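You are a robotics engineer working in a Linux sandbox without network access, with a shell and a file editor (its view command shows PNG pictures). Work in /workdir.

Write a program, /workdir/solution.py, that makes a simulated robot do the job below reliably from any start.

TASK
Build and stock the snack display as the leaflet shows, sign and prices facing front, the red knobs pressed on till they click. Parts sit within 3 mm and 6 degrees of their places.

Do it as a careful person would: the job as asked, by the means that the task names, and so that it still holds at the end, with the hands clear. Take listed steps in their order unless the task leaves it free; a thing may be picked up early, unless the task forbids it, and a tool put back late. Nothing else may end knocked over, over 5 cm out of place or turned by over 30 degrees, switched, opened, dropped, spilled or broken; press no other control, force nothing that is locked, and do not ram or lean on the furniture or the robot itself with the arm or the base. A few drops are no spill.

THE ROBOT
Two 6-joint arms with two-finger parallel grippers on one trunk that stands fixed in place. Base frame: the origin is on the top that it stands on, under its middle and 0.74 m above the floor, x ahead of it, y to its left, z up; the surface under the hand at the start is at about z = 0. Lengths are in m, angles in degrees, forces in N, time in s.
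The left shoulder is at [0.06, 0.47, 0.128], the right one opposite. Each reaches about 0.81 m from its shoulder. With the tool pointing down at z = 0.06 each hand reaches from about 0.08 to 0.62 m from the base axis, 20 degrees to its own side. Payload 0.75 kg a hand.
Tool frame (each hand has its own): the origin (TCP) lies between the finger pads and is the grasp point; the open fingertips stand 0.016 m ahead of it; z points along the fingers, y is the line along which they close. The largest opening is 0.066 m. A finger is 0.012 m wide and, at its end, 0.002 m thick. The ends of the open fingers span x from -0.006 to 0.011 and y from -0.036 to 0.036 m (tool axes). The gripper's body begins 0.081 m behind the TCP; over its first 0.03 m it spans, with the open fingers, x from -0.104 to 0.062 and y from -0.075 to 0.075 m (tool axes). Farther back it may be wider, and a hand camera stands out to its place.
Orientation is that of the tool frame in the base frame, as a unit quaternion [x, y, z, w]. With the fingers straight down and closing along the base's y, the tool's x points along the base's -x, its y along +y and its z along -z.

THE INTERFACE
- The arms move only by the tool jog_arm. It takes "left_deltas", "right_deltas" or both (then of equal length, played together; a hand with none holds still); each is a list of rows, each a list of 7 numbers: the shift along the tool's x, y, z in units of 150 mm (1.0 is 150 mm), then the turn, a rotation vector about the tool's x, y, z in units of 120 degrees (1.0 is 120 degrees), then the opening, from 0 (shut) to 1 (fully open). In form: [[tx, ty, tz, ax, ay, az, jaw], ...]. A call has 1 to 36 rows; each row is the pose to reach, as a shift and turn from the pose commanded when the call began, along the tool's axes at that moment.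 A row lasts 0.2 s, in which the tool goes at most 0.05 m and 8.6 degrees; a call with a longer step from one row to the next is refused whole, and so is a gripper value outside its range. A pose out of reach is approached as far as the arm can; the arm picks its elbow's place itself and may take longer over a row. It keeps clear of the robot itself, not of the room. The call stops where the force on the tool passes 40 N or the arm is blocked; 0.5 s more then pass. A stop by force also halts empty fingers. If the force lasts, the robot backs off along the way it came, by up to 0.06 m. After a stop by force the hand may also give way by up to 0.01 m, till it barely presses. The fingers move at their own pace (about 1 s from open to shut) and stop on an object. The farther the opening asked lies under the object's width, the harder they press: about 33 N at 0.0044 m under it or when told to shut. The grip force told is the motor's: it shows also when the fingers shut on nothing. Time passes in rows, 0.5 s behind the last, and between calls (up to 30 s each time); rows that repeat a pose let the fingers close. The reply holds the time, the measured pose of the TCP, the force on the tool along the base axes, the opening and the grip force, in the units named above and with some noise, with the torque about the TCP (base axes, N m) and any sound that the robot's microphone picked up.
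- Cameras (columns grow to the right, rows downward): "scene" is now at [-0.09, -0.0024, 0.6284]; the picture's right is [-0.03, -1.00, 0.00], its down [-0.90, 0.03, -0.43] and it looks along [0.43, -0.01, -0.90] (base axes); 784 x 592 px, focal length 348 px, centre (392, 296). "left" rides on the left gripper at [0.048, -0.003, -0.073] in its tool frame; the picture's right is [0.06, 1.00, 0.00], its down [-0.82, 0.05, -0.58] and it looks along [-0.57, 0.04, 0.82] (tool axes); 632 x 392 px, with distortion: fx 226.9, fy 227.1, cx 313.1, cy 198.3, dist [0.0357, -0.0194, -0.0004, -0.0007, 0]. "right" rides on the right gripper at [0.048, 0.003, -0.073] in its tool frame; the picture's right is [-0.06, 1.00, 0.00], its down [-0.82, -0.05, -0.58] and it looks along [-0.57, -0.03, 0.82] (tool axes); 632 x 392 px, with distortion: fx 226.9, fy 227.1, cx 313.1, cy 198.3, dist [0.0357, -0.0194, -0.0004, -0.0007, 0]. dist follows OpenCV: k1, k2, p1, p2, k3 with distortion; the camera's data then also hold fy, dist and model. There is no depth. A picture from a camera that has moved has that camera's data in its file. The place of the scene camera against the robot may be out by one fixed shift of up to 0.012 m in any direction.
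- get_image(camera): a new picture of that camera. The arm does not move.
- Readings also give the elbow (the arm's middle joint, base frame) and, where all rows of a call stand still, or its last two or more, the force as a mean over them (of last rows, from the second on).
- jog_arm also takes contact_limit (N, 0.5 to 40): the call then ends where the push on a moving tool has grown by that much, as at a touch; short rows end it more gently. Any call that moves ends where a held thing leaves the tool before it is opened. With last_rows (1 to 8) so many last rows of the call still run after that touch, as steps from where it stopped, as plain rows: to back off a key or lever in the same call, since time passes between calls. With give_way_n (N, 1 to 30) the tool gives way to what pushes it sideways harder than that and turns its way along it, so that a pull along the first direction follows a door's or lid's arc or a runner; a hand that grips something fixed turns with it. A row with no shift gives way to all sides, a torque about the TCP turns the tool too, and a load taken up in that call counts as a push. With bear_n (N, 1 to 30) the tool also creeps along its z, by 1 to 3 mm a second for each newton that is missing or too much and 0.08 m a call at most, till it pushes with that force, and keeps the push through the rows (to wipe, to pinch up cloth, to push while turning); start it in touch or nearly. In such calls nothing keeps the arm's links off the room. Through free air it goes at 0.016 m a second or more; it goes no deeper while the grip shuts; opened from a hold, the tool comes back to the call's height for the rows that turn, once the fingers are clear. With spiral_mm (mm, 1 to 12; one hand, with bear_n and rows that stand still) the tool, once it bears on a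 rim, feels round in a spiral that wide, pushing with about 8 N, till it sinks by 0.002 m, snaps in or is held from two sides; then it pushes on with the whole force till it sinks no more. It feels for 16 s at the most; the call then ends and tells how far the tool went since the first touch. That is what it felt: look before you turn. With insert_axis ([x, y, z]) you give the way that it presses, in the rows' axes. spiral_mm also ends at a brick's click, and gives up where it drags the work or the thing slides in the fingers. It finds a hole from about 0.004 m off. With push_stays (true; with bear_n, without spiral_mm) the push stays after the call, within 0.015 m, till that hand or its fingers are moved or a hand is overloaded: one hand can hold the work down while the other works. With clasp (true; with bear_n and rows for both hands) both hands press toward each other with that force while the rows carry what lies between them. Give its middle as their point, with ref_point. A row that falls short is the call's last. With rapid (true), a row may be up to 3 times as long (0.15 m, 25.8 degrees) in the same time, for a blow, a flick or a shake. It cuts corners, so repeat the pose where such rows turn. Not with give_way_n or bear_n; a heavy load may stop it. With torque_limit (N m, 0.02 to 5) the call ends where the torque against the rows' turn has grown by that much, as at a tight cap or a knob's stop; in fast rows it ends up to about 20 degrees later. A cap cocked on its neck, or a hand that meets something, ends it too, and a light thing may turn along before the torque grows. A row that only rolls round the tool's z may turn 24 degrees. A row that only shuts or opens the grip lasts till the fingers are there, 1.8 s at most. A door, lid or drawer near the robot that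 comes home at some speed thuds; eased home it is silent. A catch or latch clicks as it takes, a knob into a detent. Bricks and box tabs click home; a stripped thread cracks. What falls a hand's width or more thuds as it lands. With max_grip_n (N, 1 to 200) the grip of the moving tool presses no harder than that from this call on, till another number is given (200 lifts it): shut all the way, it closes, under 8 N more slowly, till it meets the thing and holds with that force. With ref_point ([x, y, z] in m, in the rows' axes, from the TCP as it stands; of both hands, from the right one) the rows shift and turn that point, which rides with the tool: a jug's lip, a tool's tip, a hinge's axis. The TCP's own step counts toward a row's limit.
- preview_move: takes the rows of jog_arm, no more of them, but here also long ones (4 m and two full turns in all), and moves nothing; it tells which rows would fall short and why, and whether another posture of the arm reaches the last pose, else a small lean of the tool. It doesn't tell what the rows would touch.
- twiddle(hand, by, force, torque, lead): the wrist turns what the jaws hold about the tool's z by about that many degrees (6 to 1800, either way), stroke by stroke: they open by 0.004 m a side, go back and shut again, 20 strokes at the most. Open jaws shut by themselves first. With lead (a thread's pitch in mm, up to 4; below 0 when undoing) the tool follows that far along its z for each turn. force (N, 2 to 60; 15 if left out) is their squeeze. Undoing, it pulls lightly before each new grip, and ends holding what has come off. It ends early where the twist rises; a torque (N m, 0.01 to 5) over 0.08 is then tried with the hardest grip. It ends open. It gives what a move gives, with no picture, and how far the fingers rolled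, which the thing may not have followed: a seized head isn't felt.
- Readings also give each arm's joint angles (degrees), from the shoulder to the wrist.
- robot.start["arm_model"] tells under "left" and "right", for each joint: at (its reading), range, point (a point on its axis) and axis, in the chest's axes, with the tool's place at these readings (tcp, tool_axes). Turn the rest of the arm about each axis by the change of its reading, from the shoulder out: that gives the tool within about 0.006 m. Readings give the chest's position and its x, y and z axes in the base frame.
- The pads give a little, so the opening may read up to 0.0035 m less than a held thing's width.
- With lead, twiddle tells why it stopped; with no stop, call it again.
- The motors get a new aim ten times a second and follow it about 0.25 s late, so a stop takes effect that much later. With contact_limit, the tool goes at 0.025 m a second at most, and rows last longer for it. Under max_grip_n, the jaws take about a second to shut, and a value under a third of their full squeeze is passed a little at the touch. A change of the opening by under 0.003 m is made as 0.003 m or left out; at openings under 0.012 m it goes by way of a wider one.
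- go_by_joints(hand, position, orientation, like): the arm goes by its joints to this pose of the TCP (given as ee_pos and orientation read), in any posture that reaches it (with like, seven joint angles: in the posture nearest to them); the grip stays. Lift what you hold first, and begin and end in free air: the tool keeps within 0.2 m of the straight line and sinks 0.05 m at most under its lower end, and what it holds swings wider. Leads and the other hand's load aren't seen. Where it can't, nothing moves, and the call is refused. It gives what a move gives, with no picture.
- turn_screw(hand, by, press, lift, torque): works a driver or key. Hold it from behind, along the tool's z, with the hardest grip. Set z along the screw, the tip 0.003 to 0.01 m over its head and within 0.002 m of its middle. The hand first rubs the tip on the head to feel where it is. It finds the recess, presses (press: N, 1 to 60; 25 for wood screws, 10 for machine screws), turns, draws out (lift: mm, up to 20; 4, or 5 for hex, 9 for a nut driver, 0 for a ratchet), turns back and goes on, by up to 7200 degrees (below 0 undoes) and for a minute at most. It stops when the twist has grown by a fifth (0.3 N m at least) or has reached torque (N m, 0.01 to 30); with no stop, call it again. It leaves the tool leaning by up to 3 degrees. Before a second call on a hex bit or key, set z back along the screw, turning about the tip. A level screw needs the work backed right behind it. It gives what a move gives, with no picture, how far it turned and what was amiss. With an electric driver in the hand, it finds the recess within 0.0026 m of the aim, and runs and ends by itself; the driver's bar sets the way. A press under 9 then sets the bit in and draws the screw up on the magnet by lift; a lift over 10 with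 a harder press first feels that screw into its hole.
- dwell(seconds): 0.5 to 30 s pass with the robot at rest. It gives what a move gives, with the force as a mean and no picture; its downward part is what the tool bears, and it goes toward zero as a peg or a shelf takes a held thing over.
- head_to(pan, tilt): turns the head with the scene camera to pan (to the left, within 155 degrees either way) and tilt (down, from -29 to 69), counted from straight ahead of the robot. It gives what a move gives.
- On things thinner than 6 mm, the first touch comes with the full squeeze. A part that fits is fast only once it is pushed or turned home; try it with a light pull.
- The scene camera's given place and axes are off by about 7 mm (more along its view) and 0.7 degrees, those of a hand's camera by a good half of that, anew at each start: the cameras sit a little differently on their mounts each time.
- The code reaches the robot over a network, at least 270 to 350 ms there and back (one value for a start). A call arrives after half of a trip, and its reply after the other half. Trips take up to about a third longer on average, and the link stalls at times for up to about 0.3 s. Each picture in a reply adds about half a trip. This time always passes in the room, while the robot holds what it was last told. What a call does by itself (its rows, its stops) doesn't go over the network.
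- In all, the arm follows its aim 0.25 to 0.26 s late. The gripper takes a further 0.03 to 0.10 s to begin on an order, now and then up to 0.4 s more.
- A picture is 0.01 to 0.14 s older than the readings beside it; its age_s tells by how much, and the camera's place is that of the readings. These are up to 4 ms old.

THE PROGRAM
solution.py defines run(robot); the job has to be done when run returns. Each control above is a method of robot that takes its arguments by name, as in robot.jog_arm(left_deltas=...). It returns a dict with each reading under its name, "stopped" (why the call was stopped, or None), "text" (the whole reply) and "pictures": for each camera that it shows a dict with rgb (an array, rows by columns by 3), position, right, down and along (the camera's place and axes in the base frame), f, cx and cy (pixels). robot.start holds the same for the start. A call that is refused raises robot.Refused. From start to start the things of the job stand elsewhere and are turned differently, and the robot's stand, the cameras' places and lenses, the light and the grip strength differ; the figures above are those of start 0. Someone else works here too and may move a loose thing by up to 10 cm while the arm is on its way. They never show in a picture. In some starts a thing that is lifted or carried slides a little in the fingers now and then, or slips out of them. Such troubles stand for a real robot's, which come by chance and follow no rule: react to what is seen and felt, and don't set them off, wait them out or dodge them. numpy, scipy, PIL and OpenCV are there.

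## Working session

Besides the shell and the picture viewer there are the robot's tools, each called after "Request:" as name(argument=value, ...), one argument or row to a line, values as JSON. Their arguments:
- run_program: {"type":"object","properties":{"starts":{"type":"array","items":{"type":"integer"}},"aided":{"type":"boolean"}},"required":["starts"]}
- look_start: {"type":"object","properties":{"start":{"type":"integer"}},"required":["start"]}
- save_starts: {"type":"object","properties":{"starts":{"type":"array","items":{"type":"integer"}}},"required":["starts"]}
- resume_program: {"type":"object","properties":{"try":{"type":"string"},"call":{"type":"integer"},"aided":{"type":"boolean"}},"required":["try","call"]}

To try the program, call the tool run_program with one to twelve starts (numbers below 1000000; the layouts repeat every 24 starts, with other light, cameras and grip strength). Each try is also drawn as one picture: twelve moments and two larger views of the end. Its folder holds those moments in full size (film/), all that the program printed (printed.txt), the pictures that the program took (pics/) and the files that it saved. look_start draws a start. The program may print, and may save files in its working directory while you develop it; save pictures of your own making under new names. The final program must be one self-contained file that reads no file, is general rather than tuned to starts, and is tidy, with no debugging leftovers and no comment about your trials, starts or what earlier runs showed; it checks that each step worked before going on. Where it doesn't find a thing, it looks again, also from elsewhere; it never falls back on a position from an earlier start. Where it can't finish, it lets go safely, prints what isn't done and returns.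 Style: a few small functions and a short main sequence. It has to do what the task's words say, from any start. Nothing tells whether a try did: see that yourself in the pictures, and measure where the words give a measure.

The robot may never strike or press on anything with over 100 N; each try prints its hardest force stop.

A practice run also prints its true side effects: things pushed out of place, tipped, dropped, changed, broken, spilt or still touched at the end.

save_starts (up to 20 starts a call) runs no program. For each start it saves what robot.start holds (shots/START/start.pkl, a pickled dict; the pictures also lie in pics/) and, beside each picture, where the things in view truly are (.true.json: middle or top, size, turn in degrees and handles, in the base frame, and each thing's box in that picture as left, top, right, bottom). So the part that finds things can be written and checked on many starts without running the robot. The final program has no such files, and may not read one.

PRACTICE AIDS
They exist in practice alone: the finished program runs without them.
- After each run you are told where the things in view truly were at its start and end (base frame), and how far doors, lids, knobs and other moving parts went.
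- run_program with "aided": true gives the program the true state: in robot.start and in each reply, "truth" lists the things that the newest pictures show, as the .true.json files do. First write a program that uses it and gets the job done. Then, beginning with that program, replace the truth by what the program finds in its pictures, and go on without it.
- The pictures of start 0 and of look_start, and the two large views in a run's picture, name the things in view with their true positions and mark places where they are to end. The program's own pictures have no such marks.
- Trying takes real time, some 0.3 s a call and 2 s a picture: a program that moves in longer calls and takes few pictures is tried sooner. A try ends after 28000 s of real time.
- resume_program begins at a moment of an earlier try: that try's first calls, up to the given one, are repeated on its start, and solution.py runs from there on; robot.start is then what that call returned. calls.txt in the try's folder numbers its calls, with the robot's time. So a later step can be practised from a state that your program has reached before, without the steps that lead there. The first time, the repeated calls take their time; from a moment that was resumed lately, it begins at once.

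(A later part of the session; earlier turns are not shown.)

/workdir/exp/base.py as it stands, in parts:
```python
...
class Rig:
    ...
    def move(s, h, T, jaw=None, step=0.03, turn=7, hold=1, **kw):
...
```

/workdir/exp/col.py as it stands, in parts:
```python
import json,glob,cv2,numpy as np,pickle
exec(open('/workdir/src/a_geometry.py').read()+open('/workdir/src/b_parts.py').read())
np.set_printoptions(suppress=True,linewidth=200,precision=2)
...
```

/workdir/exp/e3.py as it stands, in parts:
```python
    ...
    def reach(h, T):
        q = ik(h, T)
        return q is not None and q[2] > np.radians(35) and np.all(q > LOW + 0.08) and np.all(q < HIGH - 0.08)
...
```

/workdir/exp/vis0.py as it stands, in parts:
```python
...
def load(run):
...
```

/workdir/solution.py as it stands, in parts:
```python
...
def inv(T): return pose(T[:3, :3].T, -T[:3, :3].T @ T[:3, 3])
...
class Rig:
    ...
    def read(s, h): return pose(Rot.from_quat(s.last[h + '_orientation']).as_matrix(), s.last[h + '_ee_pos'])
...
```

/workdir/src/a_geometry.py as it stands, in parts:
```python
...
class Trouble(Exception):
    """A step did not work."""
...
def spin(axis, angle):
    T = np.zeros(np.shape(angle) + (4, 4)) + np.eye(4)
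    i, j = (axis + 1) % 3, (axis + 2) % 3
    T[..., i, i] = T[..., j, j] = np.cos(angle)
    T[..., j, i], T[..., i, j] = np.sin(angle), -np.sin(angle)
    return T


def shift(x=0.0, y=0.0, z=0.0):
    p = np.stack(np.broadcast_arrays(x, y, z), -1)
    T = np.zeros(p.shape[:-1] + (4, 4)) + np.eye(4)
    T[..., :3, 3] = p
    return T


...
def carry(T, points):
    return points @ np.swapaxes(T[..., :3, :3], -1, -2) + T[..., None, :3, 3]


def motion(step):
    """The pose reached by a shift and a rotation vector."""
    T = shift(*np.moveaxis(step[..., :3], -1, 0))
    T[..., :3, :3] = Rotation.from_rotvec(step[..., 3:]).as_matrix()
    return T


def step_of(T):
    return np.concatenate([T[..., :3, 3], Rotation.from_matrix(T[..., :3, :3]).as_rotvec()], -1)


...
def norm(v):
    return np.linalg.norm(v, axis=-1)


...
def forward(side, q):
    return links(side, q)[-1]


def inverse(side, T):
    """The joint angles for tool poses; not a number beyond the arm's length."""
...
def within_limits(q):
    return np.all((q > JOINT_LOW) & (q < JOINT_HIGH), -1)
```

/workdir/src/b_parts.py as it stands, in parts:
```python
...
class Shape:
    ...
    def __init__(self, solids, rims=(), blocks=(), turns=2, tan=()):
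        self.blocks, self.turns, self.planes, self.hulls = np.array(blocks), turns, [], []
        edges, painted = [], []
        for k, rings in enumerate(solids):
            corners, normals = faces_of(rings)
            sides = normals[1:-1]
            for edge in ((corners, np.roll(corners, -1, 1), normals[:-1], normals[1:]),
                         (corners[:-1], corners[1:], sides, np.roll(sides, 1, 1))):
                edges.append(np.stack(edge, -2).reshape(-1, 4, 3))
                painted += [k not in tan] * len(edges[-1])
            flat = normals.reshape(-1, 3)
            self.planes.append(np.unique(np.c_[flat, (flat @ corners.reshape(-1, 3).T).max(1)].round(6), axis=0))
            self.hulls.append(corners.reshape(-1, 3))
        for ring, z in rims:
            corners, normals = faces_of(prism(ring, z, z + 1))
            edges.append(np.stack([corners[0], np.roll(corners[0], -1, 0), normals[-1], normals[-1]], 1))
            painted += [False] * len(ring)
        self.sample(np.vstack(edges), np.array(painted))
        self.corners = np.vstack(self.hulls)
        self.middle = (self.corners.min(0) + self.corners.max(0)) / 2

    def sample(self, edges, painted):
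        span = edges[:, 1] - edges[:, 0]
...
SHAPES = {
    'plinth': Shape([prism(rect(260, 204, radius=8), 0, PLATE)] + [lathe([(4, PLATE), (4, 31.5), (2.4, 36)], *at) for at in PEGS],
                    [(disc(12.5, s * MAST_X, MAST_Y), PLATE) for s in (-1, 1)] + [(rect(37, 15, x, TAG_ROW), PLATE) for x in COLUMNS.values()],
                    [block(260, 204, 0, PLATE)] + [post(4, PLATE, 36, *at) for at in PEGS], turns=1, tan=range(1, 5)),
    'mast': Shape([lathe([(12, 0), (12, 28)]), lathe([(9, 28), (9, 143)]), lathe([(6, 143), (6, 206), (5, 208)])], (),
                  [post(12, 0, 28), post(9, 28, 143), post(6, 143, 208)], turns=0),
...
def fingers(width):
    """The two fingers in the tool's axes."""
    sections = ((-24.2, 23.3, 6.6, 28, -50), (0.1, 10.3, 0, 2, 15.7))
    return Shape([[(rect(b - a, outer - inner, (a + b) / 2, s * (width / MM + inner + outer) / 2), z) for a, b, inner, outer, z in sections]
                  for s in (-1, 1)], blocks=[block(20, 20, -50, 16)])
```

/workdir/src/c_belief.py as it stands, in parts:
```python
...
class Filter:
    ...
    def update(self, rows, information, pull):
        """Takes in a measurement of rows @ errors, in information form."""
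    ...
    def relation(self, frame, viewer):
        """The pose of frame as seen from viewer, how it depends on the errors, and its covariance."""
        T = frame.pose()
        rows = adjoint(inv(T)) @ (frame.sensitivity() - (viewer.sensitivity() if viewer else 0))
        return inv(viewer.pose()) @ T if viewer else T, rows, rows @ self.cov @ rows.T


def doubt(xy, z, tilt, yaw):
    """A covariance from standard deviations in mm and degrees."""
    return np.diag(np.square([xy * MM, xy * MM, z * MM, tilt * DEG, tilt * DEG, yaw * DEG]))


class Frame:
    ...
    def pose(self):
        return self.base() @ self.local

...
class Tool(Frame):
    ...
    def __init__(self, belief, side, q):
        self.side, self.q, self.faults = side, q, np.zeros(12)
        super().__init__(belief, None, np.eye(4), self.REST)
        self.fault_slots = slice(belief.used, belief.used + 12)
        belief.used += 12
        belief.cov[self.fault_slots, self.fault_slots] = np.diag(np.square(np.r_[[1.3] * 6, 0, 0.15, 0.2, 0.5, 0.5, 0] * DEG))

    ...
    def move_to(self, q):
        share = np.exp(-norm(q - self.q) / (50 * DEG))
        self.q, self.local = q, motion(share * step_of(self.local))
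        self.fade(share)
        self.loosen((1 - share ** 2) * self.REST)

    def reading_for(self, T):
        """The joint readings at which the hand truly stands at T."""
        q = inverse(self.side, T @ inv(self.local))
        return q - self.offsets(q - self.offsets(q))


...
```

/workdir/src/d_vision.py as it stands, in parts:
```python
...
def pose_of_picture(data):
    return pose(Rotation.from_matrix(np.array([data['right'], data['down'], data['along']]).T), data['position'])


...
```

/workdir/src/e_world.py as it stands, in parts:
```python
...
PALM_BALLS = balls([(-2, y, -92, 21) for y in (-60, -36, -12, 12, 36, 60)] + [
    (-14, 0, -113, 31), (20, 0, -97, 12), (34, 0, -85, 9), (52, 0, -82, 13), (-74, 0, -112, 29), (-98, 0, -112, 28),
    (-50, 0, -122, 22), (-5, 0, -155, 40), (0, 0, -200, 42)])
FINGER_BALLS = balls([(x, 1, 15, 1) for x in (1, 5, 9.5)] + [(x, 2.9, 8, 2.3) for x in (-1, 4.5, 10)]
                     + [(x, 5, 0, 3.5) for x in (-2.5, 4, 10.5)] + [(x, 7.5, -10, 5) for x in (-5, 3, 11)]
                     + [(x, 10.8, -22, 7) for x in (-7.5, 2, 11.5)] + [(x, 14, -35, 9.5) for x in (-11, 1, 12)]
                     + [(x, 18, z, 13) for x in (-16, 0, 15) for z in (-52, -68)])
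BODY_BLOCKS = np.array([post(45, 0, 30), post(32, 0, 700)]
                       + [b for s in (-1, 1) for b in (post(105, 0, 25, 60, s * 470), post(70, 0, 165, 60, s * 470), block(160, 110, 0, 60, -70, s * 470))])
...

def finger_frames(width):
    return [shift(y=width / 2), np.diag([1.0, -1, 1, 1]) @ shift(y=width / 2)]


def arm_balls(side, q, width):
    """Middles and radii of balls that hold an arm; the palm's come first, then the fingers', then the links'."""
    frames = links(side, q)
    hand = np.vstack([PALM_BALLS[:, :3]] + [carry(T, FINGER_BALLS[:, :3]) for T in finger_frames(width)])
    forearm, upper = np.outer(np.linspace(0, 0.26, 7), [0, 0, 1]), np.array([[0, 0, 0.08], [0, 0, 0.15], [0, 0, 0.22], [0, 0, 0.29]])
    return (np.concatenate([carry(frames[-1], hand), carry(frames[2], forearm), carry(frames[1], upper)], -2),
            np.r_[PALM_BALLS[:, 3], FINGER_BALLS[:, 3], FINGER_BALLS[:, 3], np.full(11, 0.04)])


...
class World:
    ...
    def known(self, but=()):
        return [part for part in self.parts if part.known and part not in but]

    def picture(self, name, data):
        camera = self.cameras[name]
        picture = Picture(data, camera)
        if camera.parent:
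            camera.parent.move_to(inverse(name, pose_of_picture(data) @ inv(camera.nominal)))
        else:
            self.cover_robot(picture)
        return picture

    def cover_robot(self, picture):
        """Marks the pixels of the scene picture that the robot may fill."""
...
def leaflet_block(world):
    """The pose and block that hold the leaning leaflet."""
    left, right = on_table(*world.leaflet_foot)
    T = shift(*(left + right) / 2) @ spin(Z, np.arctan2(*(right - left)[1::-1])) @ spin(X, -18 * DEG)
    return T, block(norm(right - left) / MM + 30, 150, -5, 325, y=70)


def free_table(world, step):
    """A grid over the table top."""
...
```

View /workdir/v/a.jpg

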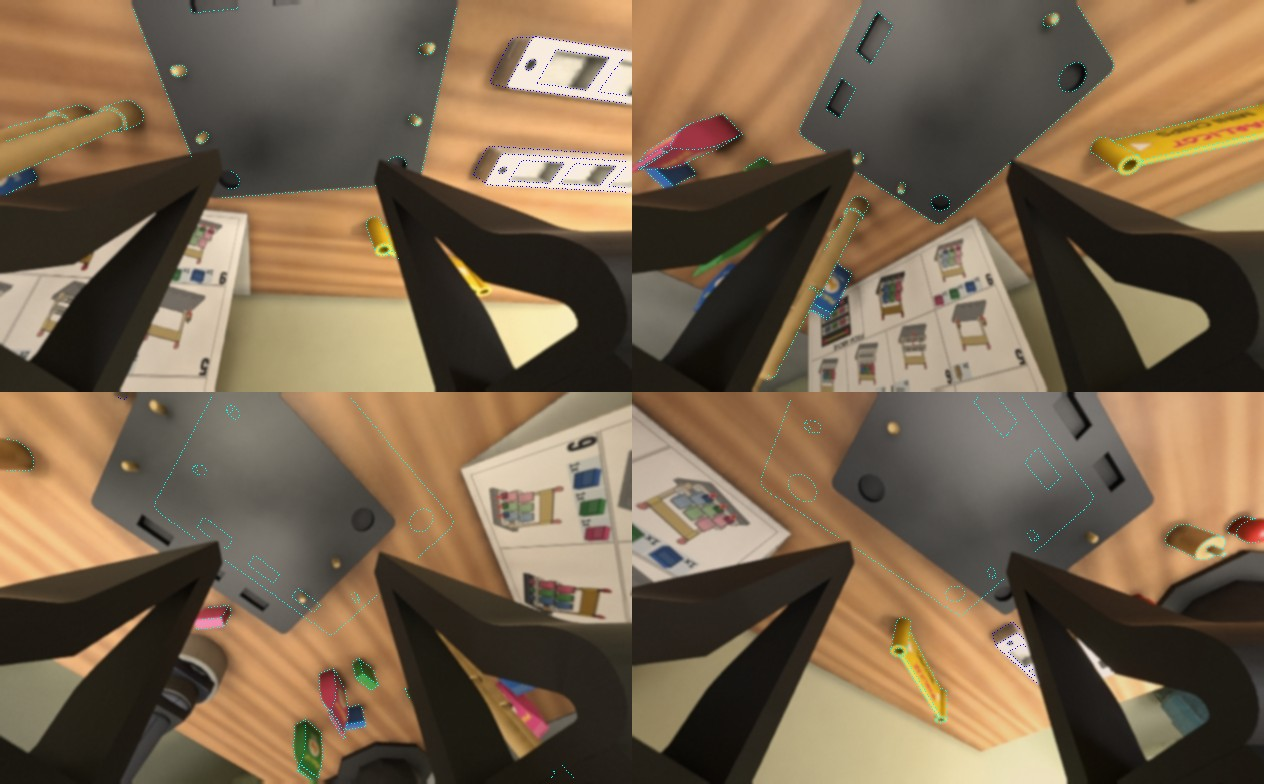

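```bash
cd /workdir; python exp/trk.py 007_start9 | cut -c1-330; python exp/trk.py 007_start10 | cut -c1-330;  python exp/trk.py 007_start8 | cut -c1-330
```

```text
['mast']
0 knob left 0.6s shelf[n405 e0.89 p0.92 s4 d13.9] shelf[n279 e0.81 p0.97 s3 d1.1] header[n143 e0.77 p0.89 s16 d3.1] green tag[n119 e0.78 p0.60 s0 d0.5] riser[n133 e0.73 p0.78 s0 d0.3] knob[n59 e0.73 p0.69 s0 d0.3] riser[n53 e0.74 p0.82 s0 d0.1] knob[n43 e0.91 p0.97 s2 d0.7]
1 knob left 0.4s shelf[n438 e0.91 p0.91 s2 d0.3] shelf[n322 e0.77 p0.93 s0 d0.3] riser[n97 e0.73 p0.50 s1 d0.4] knob[n82 e0.62 p0.58 s1 d0.2] knob[n60 e0.84 p0.91 s1 d0.2] riser[n59 e0.70 p0.80 s0 d0.2]
2 knob left 0.4s shelf[n333 e0.76 p0.95 s3 d1.7] shelf[n219 e0.71 p0.97 s2 d0.5] header[n131 e0.84 p0.92 s0 d0.4] knob[n97 e0.66 p0.55 s2 d0.5] riser[n77 e0.59 p0.47 s3 d0.5] knob[n74 e0.71 p0.77 s1 d0.2] riser[n38 e0.63 p0.72 s0 d0.1]
3 tag left 0.5s plinth[n271 e0.84 p0.47 s2 d2.9] shelf[n142 e0.77 p0.72 s1 d0.7] riser[n102 e0.71 p0.93 s1 d0.5] shelf[n96 e0.65 p0.76 s1 d0.3] header[n81 e0.68 p0.91 s2 d0.7] green tag[n68 e0.95 p0.80 s0 d0.1] knob[n61 e0.73 p0.60 s0 d0.2] knob[n58 e0.68 p0.66 s1 d0.3] riser[n50 e0.60 p0.76 s0 d0.0]
4 tag left 0.4s plinth[n304 e0.82 p0.44 s1 d0.6] riser[n147 e0.67 p0.99 s0 d0.2] green tag[n93 e0.90 p0.91 s0 d0.1] knob[n65 e0.70 p0.56 s1 d0.3] riser[n41 e0.63 p0.74 s1 d0.4]
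5 tag left 0.4s plinth[n329 e0.84 p0.41 s4 d2.1] green tag[n106 e0.88 p0.74 s1 d0.4] riser[n85 e0.63 p1.00 s0 d0.2] pink tag[n44 e0.80 p0.62 s4 d1.2]
6 tag left 0.4s green bag[n109 e0.77 p0.82 s2 d1.2] green tag[n78 e0.94 p0.81 s3 d1.1] riser[n66 e0.80 p1.00 s0 d0.2] green bag[n46 e0.85 p0.81 s1 d0.2] pink tag[n42 e0.85 p0.79 s0 d0.3]
7 tag left 0.3s riser[n157 e0.72 p1.00 s1 d0.9] green tag[n107 e0.93 p0.52 s2 d0.5] green bag[n53 e0.67 p0.91 s2 d0.9]
8 tag left 0.3s green tag[n97 e0.92 p0.79 s1 d0.2] riser[n44 e0.56 p0.91 s1 d0.3] knob[n34 e0.74 p0.44 s0 d0.3]
9 riser left 0.4s shelf[n251 e0.82 p0.61 s3 d1.7] header[n135 e0.80 p0.89 s6 d1.5] riser[n103 e0.71 p1.00 s0 d0.1]
10 riser left 0.3s shelf[n226 e0.90 p1.00 s2 d1.0] riser[n118 e0.68 p0.99 s1 d0.4]
11 riser left 0.3s shelf[n314 e0.80 p0.99 s7 d2.0] riser[n108 e0.77 p0.95 s2 d0.4] header[n111 e0.82 p0.91 s2 d0.5]
left [3.  1.9 3.8 0.3 0.3 0. ] [-0.2   0.01  0.21  1.07  1.37  0.88  0.    0.01 -0.03 -0.12 -0.27  0.  ]
right [-0.  0.  0.  0.  0.  0.] [0. 0. 0. 0. 0. 0. 0. 0. 0. 0. 0. 0.]
[ 2.3 -0.6  1.5 -0.4 -0.4  0.5]
plinth [-5. -3.]; header [-7. -4.]; shelf [-6. -3.]; shelf [-6. -2.]; pink bag [-6. -3.]; pink bag [-7. -3.]; green bag [-6. -3.]; green bag [-6. -3.]; blue bag [-6. -3.]; blue bag [-6. -3.]; pink tag [-6. -3.]; green tag [-5. -3.]; mast [-7. -3.]; riser [-6. -3.]; riser [-6. -2.]; 
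['pink bag', 'green bag', 'blue bag', 'mast']
0 bag right 0.4s green bag[n167 e0.73 p1.00 s6 d15.9] blue bag[n145 e0.81 p0.96 s12 d4.4] mast[n93 e0.22 p0.45 s8 d3.0 X] green tag[n62 e0.79 p0.78 s2 d0.6] pink tag[n21 e0.81 p0.94 s4 d1.8]
1 bag right 0.3s blue bag[n247 e0.83 p0.93 s2 d0.5] green bag[n191 e0.87 p1.00 s2 d0.7] green tag[n99 e0.93 p0.52 s1 d0.3] pink tag[n67 e0.70 p0.98 s1 d0.4]
2 bag right 0.3s blue bag[n225 e0.84 p0.78 s1 d0.7] green bag[n184 e0.80 p1.00 s3 d0.7] pink tag[n130 e0.67 p0.99 s3 d0.6] green tag[n106 e0.89 p0.94 s1 d0.1]
3 bag right 0.4s green bag[n202 e0.86 p0.93 s3 d1.9] mast[n161 e0.67 p0.75 s46 d6.7 X] pink bag[n124 e0.88 p0.28 s16 d2.9] shelf[n77 e0.65 p0.51 s1 d2.0] green tag[n48 e0.90 p0.15 s0 d0.1] header[n39 e0.71 p0.34 s0 d0.6] shelf[n27 e0.07 p0.00 s0 d0.1 X]
4 bag right 0.5s plinth[n307 e0.70 p0.09 s1 d2.1 X] green bag[n234 e0.71 p0.77 s3 d0.1] blue bag[n171 e0.87 p0.66 s3 d0.6] mast[n174 e0.64 p0.73 s77 d7.6 X] shelf[n73 e0.58 p0.28 s1 d1.1 X] shelf[n76 e0.62 p0.54 s1 d1.7] green tag[n59 e0.93 p0.71 s0 d0.1] riser[n40 e0.84 p0.57 s1 d0.7] riser[n23 e0.84 p0.40 s0 d0.1]
5 bag right 0.5s plinth[n267 e0.63 p0.07 s6 d2.2 X] green bag[n199 e0.61 p0.76 s2 d0.6] blue bag[n161 e0.83 p0.73 s1 d0.3] mast[n123 e0.74 p0.89 s76 d7.5 X] pink tag[n66 e0.65 p0.69 s2 d0.6] green tag[n47 e0.95 p0.77 s0 d0.0] pink bag[n44 e0.88 p0.77 s0 d0.2] shelf[n38 e0.32 p0.14 s0 d0.5 X] riser[n35 e0.86 p0.68 s0 d0.1] shelf[
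6 bag right 0.4s green bag[n172 e0.66 p0.76 s2 d0.7] plinth[n170 e0.58 p0.10 s1 d0.6 X] mast[n146 e0.24 p0.42 s1 d0.4 X] blue bag[n135 e0.76 p0.49 s1 d0.5] shelf[n65 e0.20 p0.06 s0 d0.3 X] shelf[n60 e0.41 p0.28 s0 d0.7 X] green tag[n58 e0.81 p0.57 s0 d0.0] pink tag[n55 e0.95 p0.80 s2 d0.6] header[n53 e0.78 p0.52 s1 d1.3] pink ba
7 bag right 0.3s green bag[n214 e0.80 p0.93 s6 d1.0] blue bag[n168 e0.84 p0.83 s3 d0.8] pink bag[n156 e0.78 p0.86 s2 d0.5] pink tag[n101 e0.89 p0.93 s1 d0.5] green tag[n59 e0.81 p0.63 s0 d0.1] blue tag[n47 e0.87 p0.48 s1 d0.5]
left [-0.  0.  0.  0.  0.  0.] [0. 0. 0. 0. 0. 0. 0. 0. 0. 0. 0. 0.]
right [ 2.1 -1.1  2.7 -0.1  0.2 -0. ] [-0.15  0.76  0.22  1.22 -2.34 -3.29  0.   -0.1  -0.11 -0.08  0.04  0.  ]
[-2.  -4.6 -2.7  0.1  0.2 -0.4]
plinth [8. 5.]; header [7. 4.]; shelf [7. 5.]; shelf [7. 5.]; pink bag [6. 5.]; green bag [9. 4.]; blue bag [8. 5.]; pink tag [8. 2.]; green tag [7. 4.]; mast [1. 8.]; riser [7. 5.]; riser [7. 5.]; 
['pink tag']
0 mast right 0.7s blue bag[n67 e0.86 p0.31 s12 d42.9] green bag[n113 e0.41 p0.55 s8 d13.8 X] pink bag[n147 e0.63 p0.48 s10 d11.0] plinth[n120 e0.83 p0.52 s4 d2.1] mast[n120 e0.67 p0.75 s13 d3.0] pink bag[n118 e0.53 p0.54 s1 d0.5] mast[n119 e0.62 p0.47 s2 d0.9] shelf[n88 e0.58 p0.66 s1 d0.7] header[n103 e0.79 p0.75 s1 d0.6] blue 
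1 mast right 0.5s green bag[n192 e0.54 p0.75 s4 d1.6] mast[n174 e0.58 p0.57 s0 d0.5] pink bag[n167 e0.65 p0.57 s4 d0.6] plinth[n145 e0.87 p0.37 s5 d1.7] pink bag[n127 e0.77 p0.65 s9 d0.8] mast[n121 e0.64 p0.24 s0 d0.2 X] shelf[n85 e0.49 p0.78 s2 d1.1] shelf[n62 e0.26 p0.41 s0 d0.2 X] blue bag[n51 e0.78 p0.38 s0 d0.2] riser[n27 e
2 mast right 0.6s mast[n166 e0.58 p0.47 s4 d1.5] pink bag[n156 e0.87 p0.68 s1 d0.4] green bag[n122 e0.78 p0.62 s8 d1.6] mast[n124 e0.62 p0.35 s0 d0.3] plinth[n98 e0.79 p0.36 s1 d0.5] pink bag[n98 e0.51 p0.71 s9 d0.7] header[n80 e0.75 p0.47 s9 d2.3] green tag[n68 e0.88 p0.49 s4 d0.7] shelf[n40 e0.38 p0.91 s0 d0.1] blue bag[n30 e0
3 mast right 0.6s mast[n203 e0.61 p0.49 s1 d0.8] plinth[n204 e0.83 p0.33 s1 d0.8] green bag[n174 e0.85 p0.89 s2 d0.3] mast[n128 e0.65 p0.39 s1 d0.2] pink bag[n77 e0.67 p0.90 s2 d0.4] green tag[n66 e0.93 p0.78 s2 d0.4] header[n61 e0.73 p0.35 s3 d1.4] blue bag[n21 e0.81 p0.35 s0 d0.2] riser[n21 e0.49 p0.52 s0 d0.0]
4 mast right 0.7s pink bag[n231 e0.56 p0.59 s3 d0.4] mast[n182 e0.62 p0.26 s4 d0.8 X] pink bag[n162 e0.76 p0.57 s1 d0.6] plinth[n131 e0.82 p0.28 s1 d0.7] mast[n126 e0.65 p0.15 s2 d0.2 X] green bag[n131 e0.52 p0.68 s1 d0.3] header[n97 e0.75 p0.55 s3 d1.0] shelf[n92 e0.48 p0.86 s0 d0.2] blue bag[n29 e0.91 p0.38 s0 d0.1] riser[n27 
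left [0. 0. 0. 0. 0. 0.] [0. 0. 0. 0. 0. 0. 0. 0. 0. 0. 0. 0.]
right [ 2.2  2.3 -1.1 -0.  -0.  -0.3] [ 0.91  0.22 -0.13 -5.41 -1.66  0.17  0.    0.06 -0.    0.08  0.13  0.  ]
[ 9.4 -6.1 -7.4  0.1  0.6  0.8]
plinth [12. -5.]; header [18. -8.]; shelf [17. -5.]; shelf [16. -4.]; pink bag [ 5. -6.]; pink bag [ 7. -7.]; green bag [ 7. -4.]; green bag [ 5. -7.]; blue bag [ 7. -1.]; blue bag [13. -9.]; green tag [ 8. -3.]; mast [ 8. -7.]; mast [ 9. -6.]; riser [15. -3.]; riser [16. -8.]; 
```

```bash
cd /workdir
python - <<'E'
import json,numpy as np
L=json.load(open('/workdir/runs/007_start9/log.json'))
print([(e['read']['left_width'],e['read']['left_finger_force']) for e in L if e.get('tag')=='finger'])
L=json.load(open('/workdir/runs/008_start12/log.json'))
for e in L:
    if e['read'].get('stopped'): print(e['read']['stopped']); print(e['read']['text'][:600]); print()
E
```

```text
[(0.0659, 0.1), (0.0499, 0.0), (0.033, 0.1), (0.016, 0.1), (0.0, 26.3)]
stopped in row 3 (left hand): the force on the tool passed its limit at 45 N (the readings are from after the stop); the commanded pose is now the measured one
time: 32.2
left_ee_pos: [0.1479, 0.133, 0.0153]
left_orientation: [0.496, 0.869, 0.002, 0.007]
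left_contact_force: [-0.3, 0.0, 1.3]
left_mean force: [-3.72, 10.26, 35.34]
left_ft_torque: [0.09, -0.06, -0.01]
left_width: 0.0004
left_finger_force: 0.6
left_joint angles: [75.8, 11.6, 0.0, 118.9, -1.0, 49.1, 17.0]
left_elbow: [0.089, 0.3551, 0.4101]
right_ee_pos: [0.2513, -0.4471, 0.2792]
right_orientation: [0.001, 1.0, 0.002, 0.0]
right_contact_force: [-0.4, -0.2, 1.6]
right_mean force: [1.02, -0.01, -0.11]
right_ft_torque: [0.02, 0.02, 0.02]
right_width: 0.0659
right_finger_force: 0.0
right_join

stopped in row 3 (left hand): the force on the tool passed its limit at 44 N (the readings are from after the stop); the commanded pose is now the measured one
time: 75.3
left_ee_pos: [0.3285, 0.4939, 0.0163]
left_orientation: [-0.047, 0.999, -0.009, 0.01]
left_contact_force: [0.3, 0.0, 5.2]
left_mean force: [-9.8, -0.27, 33.6]
left_ft_torque: [0.06, -0.08, -0.05]
left_width: 0.0
left_finger_force: 0.2
left_joint angles: [-6.0, -0.9, 0.0, 136.2, 1.7, 43.8, -1.8]
left_elbow: [0.114, 0.4761, 0.4292]
right_ee_pos: [0.2511, -0.447, 0.2787]
right_orientation: [0.0, 1.0, 0.001, -0.001]
right_contact_force: [0.6, -0.1, 0.1]
right_mean force: [0.36, 0.13, 0.03]
right_ft_torque: [-0.03, -0.03, -0.03]
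right_width: 0.0659
right_finger_force: 0.0
right_joint ang

stopped in row 7 (left hand): the force on the tool changed by as much as was asked; the commanded pose now lies on the row's line, as far along as the tool got
time: 90.4
left_ee_pos: [0.3307, 0.4942, 0.0165]
left_orientation: [-0.046, 0.999, -0.01, 0.016]
left_contact_force: [1.8, -0.5, 4.6]
left_ft_torque: [0.09, -0.16, 0.02]
left_width: 0.0
left_finger_force: 0.2
left_joint angles: [-6.0, -1.0, 0.0, 136.2, 1.7, 43.0, -1.9]
left_elbow: [0.1141, 0.4761, 0.4288]
right_ee_pos: [0.2511, -0.447, 0.2787]
right_orientation: [0.0, 1.0, 0.001, -0.001]
right_contact_force: [-0.4, 0.2, 0.0]
right_ft_torque: [0.04, -0.01, 0.05]
right_width: 0.0659
right_finger_force: 0.1
right_joint angles: [6.7, -30.5, 0.0, 108.6, 0.1, 102.0, 6.7]
right_elbow: [-0.0399, -0.48

stopped in row 4 (left hand): the force on the tool passed its limit at 40 N (the readings are from after the stop); the commanded pose is now the measured one
time: 127.2
left_ee_pos: [0.5968, 0.5074, 0.0249]
left_orientation: [-0.05, 0.932, 0.008, 0.358]
left_contact_force: [1.4, -0.2, 4.9]
left_mean force: [-24.79, -1.96, 19.09]
left_ft_torque: [0.04, 0.21, 0.0]
left_width: 0.0
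left_finger_force: 0.0
left_joint angles: [-3.9, 25.2, 0.0, 106.8, -2.2, 6.1, 4.2]
left_elbow: [0.241, 0.4819, 0.3739]
right_ee_pos: [0.2511, -0.4471, 0.2787]
right_orientation: [0.0, 1.0, 0.001, -0.001]
right_contact_force: [-0.7, -0.1, -0.5]
right_mean force: [-0.35, -1.1, -0.05]
right_ft_torque: [0.03, 0.01, -0.01]
right_width: 0.0659
right_finger_force: 0.1
right_joint 
```

```bash
cd /workdir; cat > src/f_plan.py <<'E'


# ---------------------------------------------------------------- planning: grips, places to regrip, and ways between them

BACK, LIFT = 55 * MM, 45 * MM


def hold(width, spots, headings, leans, cost=0.0, best=0):
    """Grips as (tool pose in the part's axes, width, cost); with a lean above 0 the camera is on top."""
    return [(shift(*np.array(spot) * MM) @ spin(Z, heading * DEG) @ spin(Y, np.pi + lean * DEG) @ shift(x=-2 * MM),
             width * MM, cost + ((lean - best) / 50) ** 2) for spot in spots for heading in headings for lean in leans]


LEANS = range(-50, 51, 10)
GRIPS = {
    'mast': hold(18, [(0, 0, 75), (0, 0, 100), (0, 0, 130)], [0], range(40, 91, 10), best=60)
            + hold(18, [(0, 0, 130)], [0], range(-70, -39, 10), 2, best=-50) + hold(12, [(0, 0, 195)], [0], LEANS, 1),
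    'header': hold(6, [(0, 0, 40)], [0, 180], LEANS) + hold(6, [(x, 0, 40) for x in (-35, 35)], [0, 180], LEANS, 0.3)
              + hold(6, [(x, 0, 40) for x in (-65, 65)], [0, 180], range(-70, 71, 10), 1),
    'knob': hold(27, [(0, 0, 20)], [0], LEANS),
    'riser': hold(28, [(0, 0, 30)], [0], LEANS),
    'shelf': hold(40, [(0, 0, 20)], [0], LEANS) + hold(40, [(x, 0, 20) for x in (-33, 33)], [0], LEANS, 0.3)
             + hold(13, [(x, 0, 29) for x in (-33, 33)], [90], range(-30, 31, 10), 1),
    'bag': hold(52, [(0, 0, 50)], [90], LEANS) + hold(52, [(0, 0, 68)], [90], LEANS, 0.3) + hold(26, [(0, 0, 38)], [0], LEANS, 0.5)
           + hold(3.3, [(0, 0, 88)], [0], range(-30, 31, 10), 2),
    'tag': hold(36, [(0, 0, 31)], [90, 270], LEANS) + hold(14, [(0, 0, 31)], [0, 180], LEANS, 0.3),
}
ALIKE = {kind: spin(Z, np.arange(0, 360, 360 if kind in ('header', 'tag') else 180 if shape.turns else 15) * DEG) for kind, shape in SHAPES.items()}


def opening_for(width, play):
    return min(width + 2 * play, OPENING)


class Room:
    """The blocks that a moving arm has to keep clear of."""

    def __init__(self, placed):
        blocks = np.array([b for _, b in placed])
        self.frames = inv(np.array([T for T, _ in placed]) @ shift(*blocks[:, :3].T)).astype(np.float32)
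        self.halves, self.radii = blocks[:, None, 3:6].astype(np.float32), blocks[:, 6:].astype(np.float32)

    @classmethod
    def of(cls, world, but=()):
        placed = [(np.eye(4), b) for b in BODY_BLOCKS] + [(part.pose(), b) for part in world.known(but) for b in part.shape.blocks]
        return cls(placed + [leaflet_block(world)] * bool(world.leaflet_foot))

    def distances(self, points, chosen):
        beyond = abs(carry(self.frames[chosen], points.astype(np.float32))) - self.halves[chosen]
        x, y, z = beyond[..., X] + self.radii[chosen], beyond[..., Y] + self.radii[chosen], beyond[..., Z]
        flat = np.hypot(x.clip(0), y.clip(0)) + np.minimum(np.maximum(x, y), 0) - self.radii[chosen]
        return np.hypot(flat.clip(0), z.clip(0)) + np.minimum(np.maximum(flat, z), 0)

    def gaps(self, points):
        """How far each point is from the nearest block, as long as that is under 0.08 m."""
        flat = points.reshape(-1, 3)
        middle = flat.mean(0)
        near = self.distances(middle[None], slice(None))[:, 0] < norm(flat - middle).max() + 0.08
        return self.distances(flat, near).min(0, initial=1).reshape(points.shape[:-1])


def arm_gaps(room, side, q, width, floor=0.0):
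    """The least gap of the palm and links, and that of the fingers."""
    middles, radii = arm_balls(side, q, width)
    gaps = [np.minimum(room.gaps(middles[..., k, :]), middles[..., k, Z] - floor) - radii[k] for k in (PALM, FINGERS, LINKS)]
    return np.minimum(gaps[0].min(-1), gaps[2].min(-1)), gaps[1].min(-1)


def strain(q):
    """Grows towards the ends of the joints' ranges, and has no end beyond them."""
    near = np.exp(-np.minimum(q - JOINT_LOW, JOINT_HIGH - q).clip(0) / (np.array([3, 5, 10, 10, 8, 10]) * DEG)).sum(-1)
    return np.where(within_limits(q), near, np.inf)


def rate_grips(world, room, side, part, place, grips, rise, play):
    """For each grip, the cost of taking or leaving the part at a place with it, and the part's turn that goes with that."""
    costs, turns = np.full(len(grips), np.inf), np.zeros(len(grips), int)
    places, tool = place @ ALIKE[part.kind], world.tools[side]
    offsets = tool.offsets(tool.q)
    for k, (G, width, _) in enumerate(grips):
        T = places @ G
        stations = np.stack([T, T @ shift(z=-BACK / 3), T @ shift(z=-BACK / 1.5), T @ shift(z=-BACK), shift(z=rise / 2) @ T, shift(z=rise) @ T], 1)
        q = inverse(side, stations)
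        cost = strain(q - offsets).max(1) + np.where(np.ptp(q, axis=1).max(1) < 60 * DEG, 0, np.inf)
        chosen = np.argsort(cost)[:min(8, np.isfinite(cost).sum())]
        if len(chosen):
            palm, tips = (gaps.min(1) for gaps in arm_gaps(room, side, q[chosen], opening_for(width, play)))
            own = Room([(inv(G), b) for b in part.shape.blocks]).gaps(PALM_BALLS[:, :3]) - PALM_BALLS[:, 3]
            clear = (palm > 4 * MM) & (tips > 0) & (own.min() > 4 * MM)
            cost = np.where(clear, cost[chosen] + 3 * np.exp(-palm.clip(0) / (10 * MM)) + 3 * np.exp(-tips.clip(0) / (2 * MM)), np.inf)
            costs[k], turns[k] = cost.min(), chosen[cost.argmin()]
    return costs, places[turns]


class Move:
    """One hand takes the part with one grip from source to target; both are the part's poses as that grip sees them."""

    def __init__(self, side, grip, source, target, final):
        self.side, (self.grip, self.width, _), self.source, self.target, self.final = side, grip, source, target, final


def plan_move(world, part, goal, rise, favoured=None):
    """The next move that gets a part to its goal, by way of a free spot on the table if no one grip suits both ends."""
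    room, grips = Room.of(world, [part]), GRIPS[part.kind]
    habit = np.array([cost for *_, cost in grips])
    picks = {side: rate_grips(world, room, side, part, part.pose(), grips, LIFT, PICK_PLAY) for side in SIDES}
    puts = {side: rate_grips(world, room, side, part, goal, grips, rise, PUT_PLAY) for side in SIDES}
    options = [(picks[side][0][k] + 2 * puts[side][0][k] + habit[k] - 1.0 * (favoured == (side, k)), side, k) for side in SIDES for k in range(len(grips))]
    cost, side, k = min(options)
    best = cost, Move(side, grips[k], picks[side][1][k], puts[side][1][k], True), k
    ideal = min((2 * puts[side][0] + habit).min() for side in SIDES)
    if np.isinf(ideal):
        raise Trouble(f'no hand can bring the {part} to its place')
    for spot in free_spots(world, room, part) if cost > ideal + REGRIP else ():
        cost, side, k, target = best_through(world, room, part, spot, {side: picks[side][0] + 0.3 * habit for side in SIDES})
        cost += REGRIP + (best_through(world, room, part, spot, {side: 2 * puts[side][0] + habit for side in SIDES})[0] if cost < best[0] else 0)
        if cost < best[0]:
            best = cost, Move(side, grips[k], picks[side][1][k], target, False), k
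    if np.isinf(best[0]):
        raise Trouble(f'no hand can take the {part}')
    best[1].cost, best[1].key = best[0], (best[1].side, best[2])
    return best[1]


def best_through(world, room, part, spot, costs):
    """Among the grips that are cheap at the other end, the cheapest that also suits a spot on the table."""
    options = [(np.inf, 'left', 0, spot)]
    for side in SIDES:
        chosen = np.argsort(costs[side])[:min(5, np.isfinite(costs[side]).sum())]
        here, places = rate_grips(world, room, side, part, spot, [GRIPS[part.kind][k] for k in chosen], LIFT, PICK_PLAY)
        options += [(costs[side][k] + cost, side, k, T) for k, cost, T in zip(chosen, here, places)]
    return min(options, key=lambda option: option[0])


def free_spots(world, room, part, count=70):
    """Upright poses of the part on the table with free room around it, drawn mostly from where both arms reach."""
    grid = free_table(world, 0.02)
    grid = grid[(grid[:, X] > 0.05) & (grid[:, X] < 0.62) & (abs(grid[:, Y]) < 0.45)]
    spots = shift(*grid.T) @ spin(Z, RANDOM.uniform(0, 2 * np.pi, len(grid)))
    spots = spots[room.gaps(carry(spots, part.shape.outline)).min(1) > 25 * MM]
    return spots[np.argsort(abs(spots[:, Y, 3]) + 0.3 * abs(spots[:, X, 3] - 0.2) + RANDOM.exponential(0.2, len(spots)))[:count]]


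PICK_PLAY, PUT_PLAY, REGRIP = 7 * MM, 2.5 * MM, 2.5


class Route:
    """Finds a way through the joints' space that keeps the arm and its load clear of everything."""

    MARGIN = 25 * MM

    def __init__(self, world, side, width, load=None, floor=0.075):
        self.side, self.width, self.floor, self.room = side, width, floor, Room.of(world, [load])
        self.cargo = carry(load.local, load.shape.outline) if load else None

    def gaps(self, q):
        gaps = np.minimum(*arm_gaps(self.room, self.side, q, self.width, self.floor))
        if self.cargo is not None:
            points = carry(forward(self.side, q), self.cargo)
            gaps = np.minimum(gaps, np.minimum(self.room.gaps(points), points[..., Z] - self.floor + 0.03).min(-1))
        return gaps

    def free(self, a, b):
        q = np.linspace(a, b, 2 + int(abs((b - a) * [1, 1, 0.9, 0.5, 0.5, 0.3]).sum() / (2.2 * DEG)))
        for some in (q[len(q) // 2:][:1], *np.array_split(q, 1 + len(q) // 12)):
            tips = forward(self.side, some)[:, :3, 3]
            needed = np.min([gap + 0.25 * norm(tips - end) - 0.002 for end, gap in self.ends], 0).clip(None, self.MARGIN)
            if np.any(self.gaps(some) < needed):
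                return False
        return True

    def detour(self, start, goal):
        """A random posture near the way from start to goal, mostly higher and drawn in."""
        while True:
            share = RANDOM.choice([0, 1, RANDOM.random()])
            q = start + share * (goal - start)
            if RANDOM.random() < 0.5:
                q = inverse(self.side, shift(*RANDOM.normal([0, 0.02 * SIDES[self.side], 0.07], 0.05)) @ forward(self.side, q))
            else:
                q = q + RANDOM.normal([0, -14, 0, 0, 0, 0], [10, 12, 15, 15, 15, 15]) * DEG
            if within_limits(q):
                return q

    def between(self, start, goal):
        """Grows a tree from each end till they meet, and returns the waypoints after start."""
        self.ends = [(forward(self.side, q)[:3, 3], self.gaps(q[None])[0]) for q in (start, goal)]
        if self.free(start, goal):
            return [goal]
        trees, found = ([[start]], [[goal]]), []
        for attempt in range(400):
            q = self.detour(start, goal)
            joined = []
            for tree in trees:
                nearest = sorted(tree, key=lambda branch: length(branch + [q]) + norm(branch[-1] - q))[:3]
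                joined.append(next((branch for branch in nearest if self.free(branch[-1], q)), None))
                tree += [joined[-1] + [q]] if joined[-1] else []
            if all(joined):
                found.append(joined[0] + [q] + joined[1][::-1])
            if len(found) > 2 or (found and attempt > 40):
                return min(found, key=length)[1:]
        raise Trouble(f'the {self.side} arm finds no free way')


def length(path):
    return norm(np.diff(path, axis=0)).sum()
E
cat > src/g_arm.py <<'E'


# ---------------------------------------------------------------- moving an arm

class Arm:
    """Drives one arm by its joint readings. Each joint trails its aim by some slack, so the aims lead by as much."""

    SLACK = np.array([0.2, 1.1, 0.45, 0.3, 0.45, 0.3]) * DEG

    def __init__(self, robot, world, side):
        self.robot, self.world, self.side, self.tool = robot, world, side, world.tools[side]
        self.aim, self.slack, self.ways = self.tool.q.copy(), self.SLACK.copy(), np.zeros(6)
        self.jaw, self.load, self.reply = 1.0, None, robot.start

    def jog(self, aims, **options):
        """Plays the aims as rows; returns why the arm stopped short, if it did."""
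        while len(aims):
            steps = step_of(inv(forward(self.side, self.aim)) @ forward(self.side, aims[:36]))
            count = np.argmax(np.r_[norm(steps[:, 3:]) > 160 * DEG, True])
            rows = np.c_[steps[:, :3] / 0.15, steps[:, 3:] / (120 * DEG), np.full(len(steps), self.jaw)][:count]
            self.reply = reply = self.robot.jog_arm(**{f'{self.side}_deltas': rows.tolist()}, **options)
            self.tool.move_to(joints_in(reply, self.side))
            self.world.widths[self.side] = reply[f'{self.side}_width']
            reason = reply['stopped'] or next((key for key in reply if 'out of reach' in key), None)
            if reason:
                self.aim, self.ways = self.tool.q.copy(), np.zeros(6)
                return reason
            self.aim, aims = aims[count - 1], aims[count:]
        return None

    def rows_through(self, aims, pace):
        """Spreads the way through the aims over rows that are short enough."""
        rows = []
        for a, b in zip([self.aim] + aims, aims):
            shares = np.linspace(0, 1, 40)
            T = forward(self.side, a + np.outer(shares, b - a))
            steps = step_of(inv(T[:-1]) @ T[1:])
            walked = np.r_[0, np.cumsum(np.maximum(norm(steps[:, :3]) / 0.046, norm(steps[:, 3:]) / (8 * DEG)) + 1e-9)] / pace
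            rows += list(a + np.outer(np.interp(np.linspace(0, walked[-1], 2 + int(walked[-1]))[1:], walked, shares), b - a))
        return np.array(rows)

    def follow(self, path, pace=1.0, free=True, **options):
        """Takes the joints through the readings in path and leaves them at ease; in free air, it also learns the slack."""
        start, path = self.tool.q, np.array(path)
        if not np.isfinite(path).all():
            raise Trouble(f'the {self.side} arm cannot reach that far')
        moves = np.diff(np.vstack([start, path]), axis=0)
        ways = np.sign(moves) * (abs(moves) > 0.015 * DEG)
        aims = list(np.vstack([start, path]) + np.vstack([ways[:1], ways]) * self.slack)
        reason = self.jog(self.rows_through(aims + aims[-1:] * 2 + [path[-1]], pace), **options)
        if free and not reason:
            ways, short = ways[-1], path[-1] - self.tool.q
            moved = ways * (self.tool.q - (path[-1] - moves[-1])) > 0.05 * DEG
            turned = moved & (ways * self.ways < 0) & (abs(path - start).max() < 6 * DEG)
            self.slack = (self.slack + 0.25 * turned * ways * short).clip(0.3 * self.SLACK, 2.5 * self.SLACK)
            self.aim = np.where(moved, self.tool.q + 0.25 * turned * ways * short, self.aim - 0.7 * short * abs(ways))
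            self.ways = np.where(moved, ways, self.ways)
        return reason

    def must_follow(self, path, pace=1.0):
        reason = self.follow(path, pace)
        if reason:
            raise Trouble(f'the {self.side} arm was {reason}')

    def line(self, T, step=12 * MM):
        """The readings along the straight line to a true pose of the tool."""
        here = self.tool.pose()
        way = step_of(inv(here) @ T)
        count = 1 + int(max(norm(way[:3]) / step, norm(way[3:]) / (4 * DEG)))
        return [self.tool.reading_for(here @ motion(way * k / count)) for k in range(1, count + 1)]

    def settle(self, T, within):
        """Goes straight to a pose, and corrects till it is there."""
        for _ in range(4):
            off = step_of(inv(self.tool.pose()) @ T)
            if norm(off[:3]) < within and norm(off[3:]) < within / 0.12:
                return
            self.must_follow(self.line(T))

    def travel(self, q, floor=0.075):
        route = Route(self.world, self.side, self.world.widths[self.side], self.load, floor)
        self.must_follow(route.between(self.tool.q, q))

    def park(self, floor=0.075):
        q = inverse(self.side, shift(0.25, 0.45 * SIDES[self.side], 0.28) @ spin(Y, np.pi))
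        if abs(q - self.tool.q).max() > 5 * DEG:
            self.travel(q, floor)

    def grip(self, width, **options):
        """Moves the fingers alone, and returns their opening."""
        self.jaw = width / OPENING
        self.jog(np.array([self.aim] * 2), **options)
        return self.world.widths[self.side]


def joints_in(reply, side):
    return inverse(side, pose(Rotation.from_quat(reply[f'{side}_orientation']), reply[f'{side}_ee_pos']))
E
python - <<'E'
import re
p='/workdir/src/e_world.py'; s=open(p).read()
s=s.replace('''def finger_frames(width):''','''PALM = slice(len(PALM_BALLS))
FINGERS, LINKS = slice(PALM.stop, PALM.stop + 2 * len(FINGER_BALLS)), slice(-11, -2)


def finger_frames(width):''')
s=s.replace("np.array([[0, 0, 0.08], [0, 0, 0.15], [0, 0, 0.22], [0, 0, 0.29]])","np.outer([0.29, 0.22, 0.15, 0.08], [0, 0, 1])")
s=s.replace('''        else:
            self.cover_robot(picture)
        return picture
''','''        else:
            camera.local, camera.nominal = pose_of_picture(data) @ inv(camera.nominal) @ camera.local, pose_of_picture(data)
            self.cover_robot(picture)
        return picture

    def align_camera(self, picture):
        """Finds how a hand's camera sits on its mount, from the outline of the fingers."""
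        tool = picture.camera.parent
        M, rows, cov = self.belief.relation(tool, picture.camera)
        fit = Fit(picture, fingers(self.widths[tool.side]), 'black', M, cov)
        if fit.count and fit.edges > 0.3:
            damping = np.linalg.inv(np.eye(6) + fit.information @ doubt(0.6, 0.6, 0.5, 0.5))
            self.belief.update(rows, damping @ fit.information, damping @ fit.pull)
''')
open(p,'w').write(s)
p='/workdir/src/b_parts.py'; s=open(p).read()
s=s.replace('''        self.middle = (self.corners.min(0) + self.corners.max(0)) / 2
''','''        self.middle = (self.corners.min(0) + self.corners.max(0)) / 2
        self.outline = self.points[np.unique(np.round(self.points / (12 * MM)), axis=0, return_index=True)[1]]
''')
open(p,'w').write(s)
p='/workdir/src/c_belief.py'; s=open(p).read()
s=s.replace("np.r_[[1.3] * 6, 0,","np.r_[1, 1, 1, 1.8, 1.8, 1.8, 0,")
open(p,'w').write(s)
E
cat > build.sh <<'E'
#!/bin/bash
# usage: build.sh [extra dev files...]  -> solution.py
cd /workdir; python - "$@" <<'P'
import sys,glob
parts=[open(f).read().strip('\n') for f in sorted(glob.glob('src/*.py'))+sys.argv[1:]]
open('solution.py','w').write('\n\n\n'.join(parts)+'\n'); compile(open('solution.py').read(),'solution.py','exec')
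P
wc -l solution.py
E
chmod +x build.sh
cat > exp/s1.py <<'E'
def run(robot):
    import pickle, os, time
    np.set_printoptions(suppress=True, linewidth=200, precision=2)
    print(os.getcwd(), os.path.exists('/workdir/src'), os.cpu_count())
    start = robot.start
    w = World({h: joints_in(start, h) for h in SIDES}, start['pictures'])
    arms = {h: Arm(robot, w, h) for h in SIDES}
    log = []
    for h, a in arms.items():
        w.align_camera(w.picture(h, start['pictures'][h]))
        q = a.tool.q.copy()
        while forward(h, q)[Z, 3] < 0.28: q[1] -= DEG
        a.must_follow([q]); a.park(0.22)
    robot.head_to(pan=0, tilt=58)
    r = robot.get_image(camera='scene')
    pickle.dump(dict(scene=r['pictures']['scene'], start=start['pictures'], q0={h: joints_in(start, h) for h in SIDES}, q={h: w.tools[h].q for h in SIDES}), open('survey.pkl', 'wb'))
    rng = np.random.default_rng(int(start['left_ee_pos'][0] * 1e4))
    h = 'left' if rng.random() < 0.5 else 'right'; a = arms[h]
    for k in range(2):
        while True:
            T = shift(rng.uniform(0.2, 0.45), SIDES[h] * rng.uniform(0.0, 0.3), 0.3) @ spin(Z, rng.uniform(-1.5, 0.3) * SIDES[h]) @ spin(Y, np.pi - rng.uniform(0, 1))
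            if strain(inverse(h, np.array([T, shift(z=-0.03) @ T]))).max() < 0.8: break
        a.travel(a.tool.reading_for(T), 0.22)
        for d in [(0, 0, 0), (0, 0, -12), (0, 0, -12)] + [tuple(rng.normal(0, 1, 2)) + (z,) for z in (-12, -19, -12, -19, -12, -19)]:
            G = shift(*np.array(d) * MM) @ T; path = a.line(G); q0 = a.tool.q; aim = a.aim.copy(); sl = a.slack.copy()
            a.must_follow(path)
            log.append(dict(h=h, q0=q0, goal=path[-1], q=a.tool.q, aim0=aim, aim=a.aim.copy(), slack=sl, err=(a.tool.pose()[:3, 3] - G[:3, 3]) / MM, t=a.reply['time']))
    pickle.dump(log, open('log.pkl', 'wb'))
E
./build.sh exp/s1.py; python -c "
exec(open('solution.py').read()); print({k:len(s.outline) for k,s in SHAPES.items()})"
```

```text
1174 solution.py
{'plinth': 208, 'mast': 110, 'header': 118, 'knob': 31, 'riser': 34, 'shelf': 146, 'bag': 58, 'tag': 32}
```

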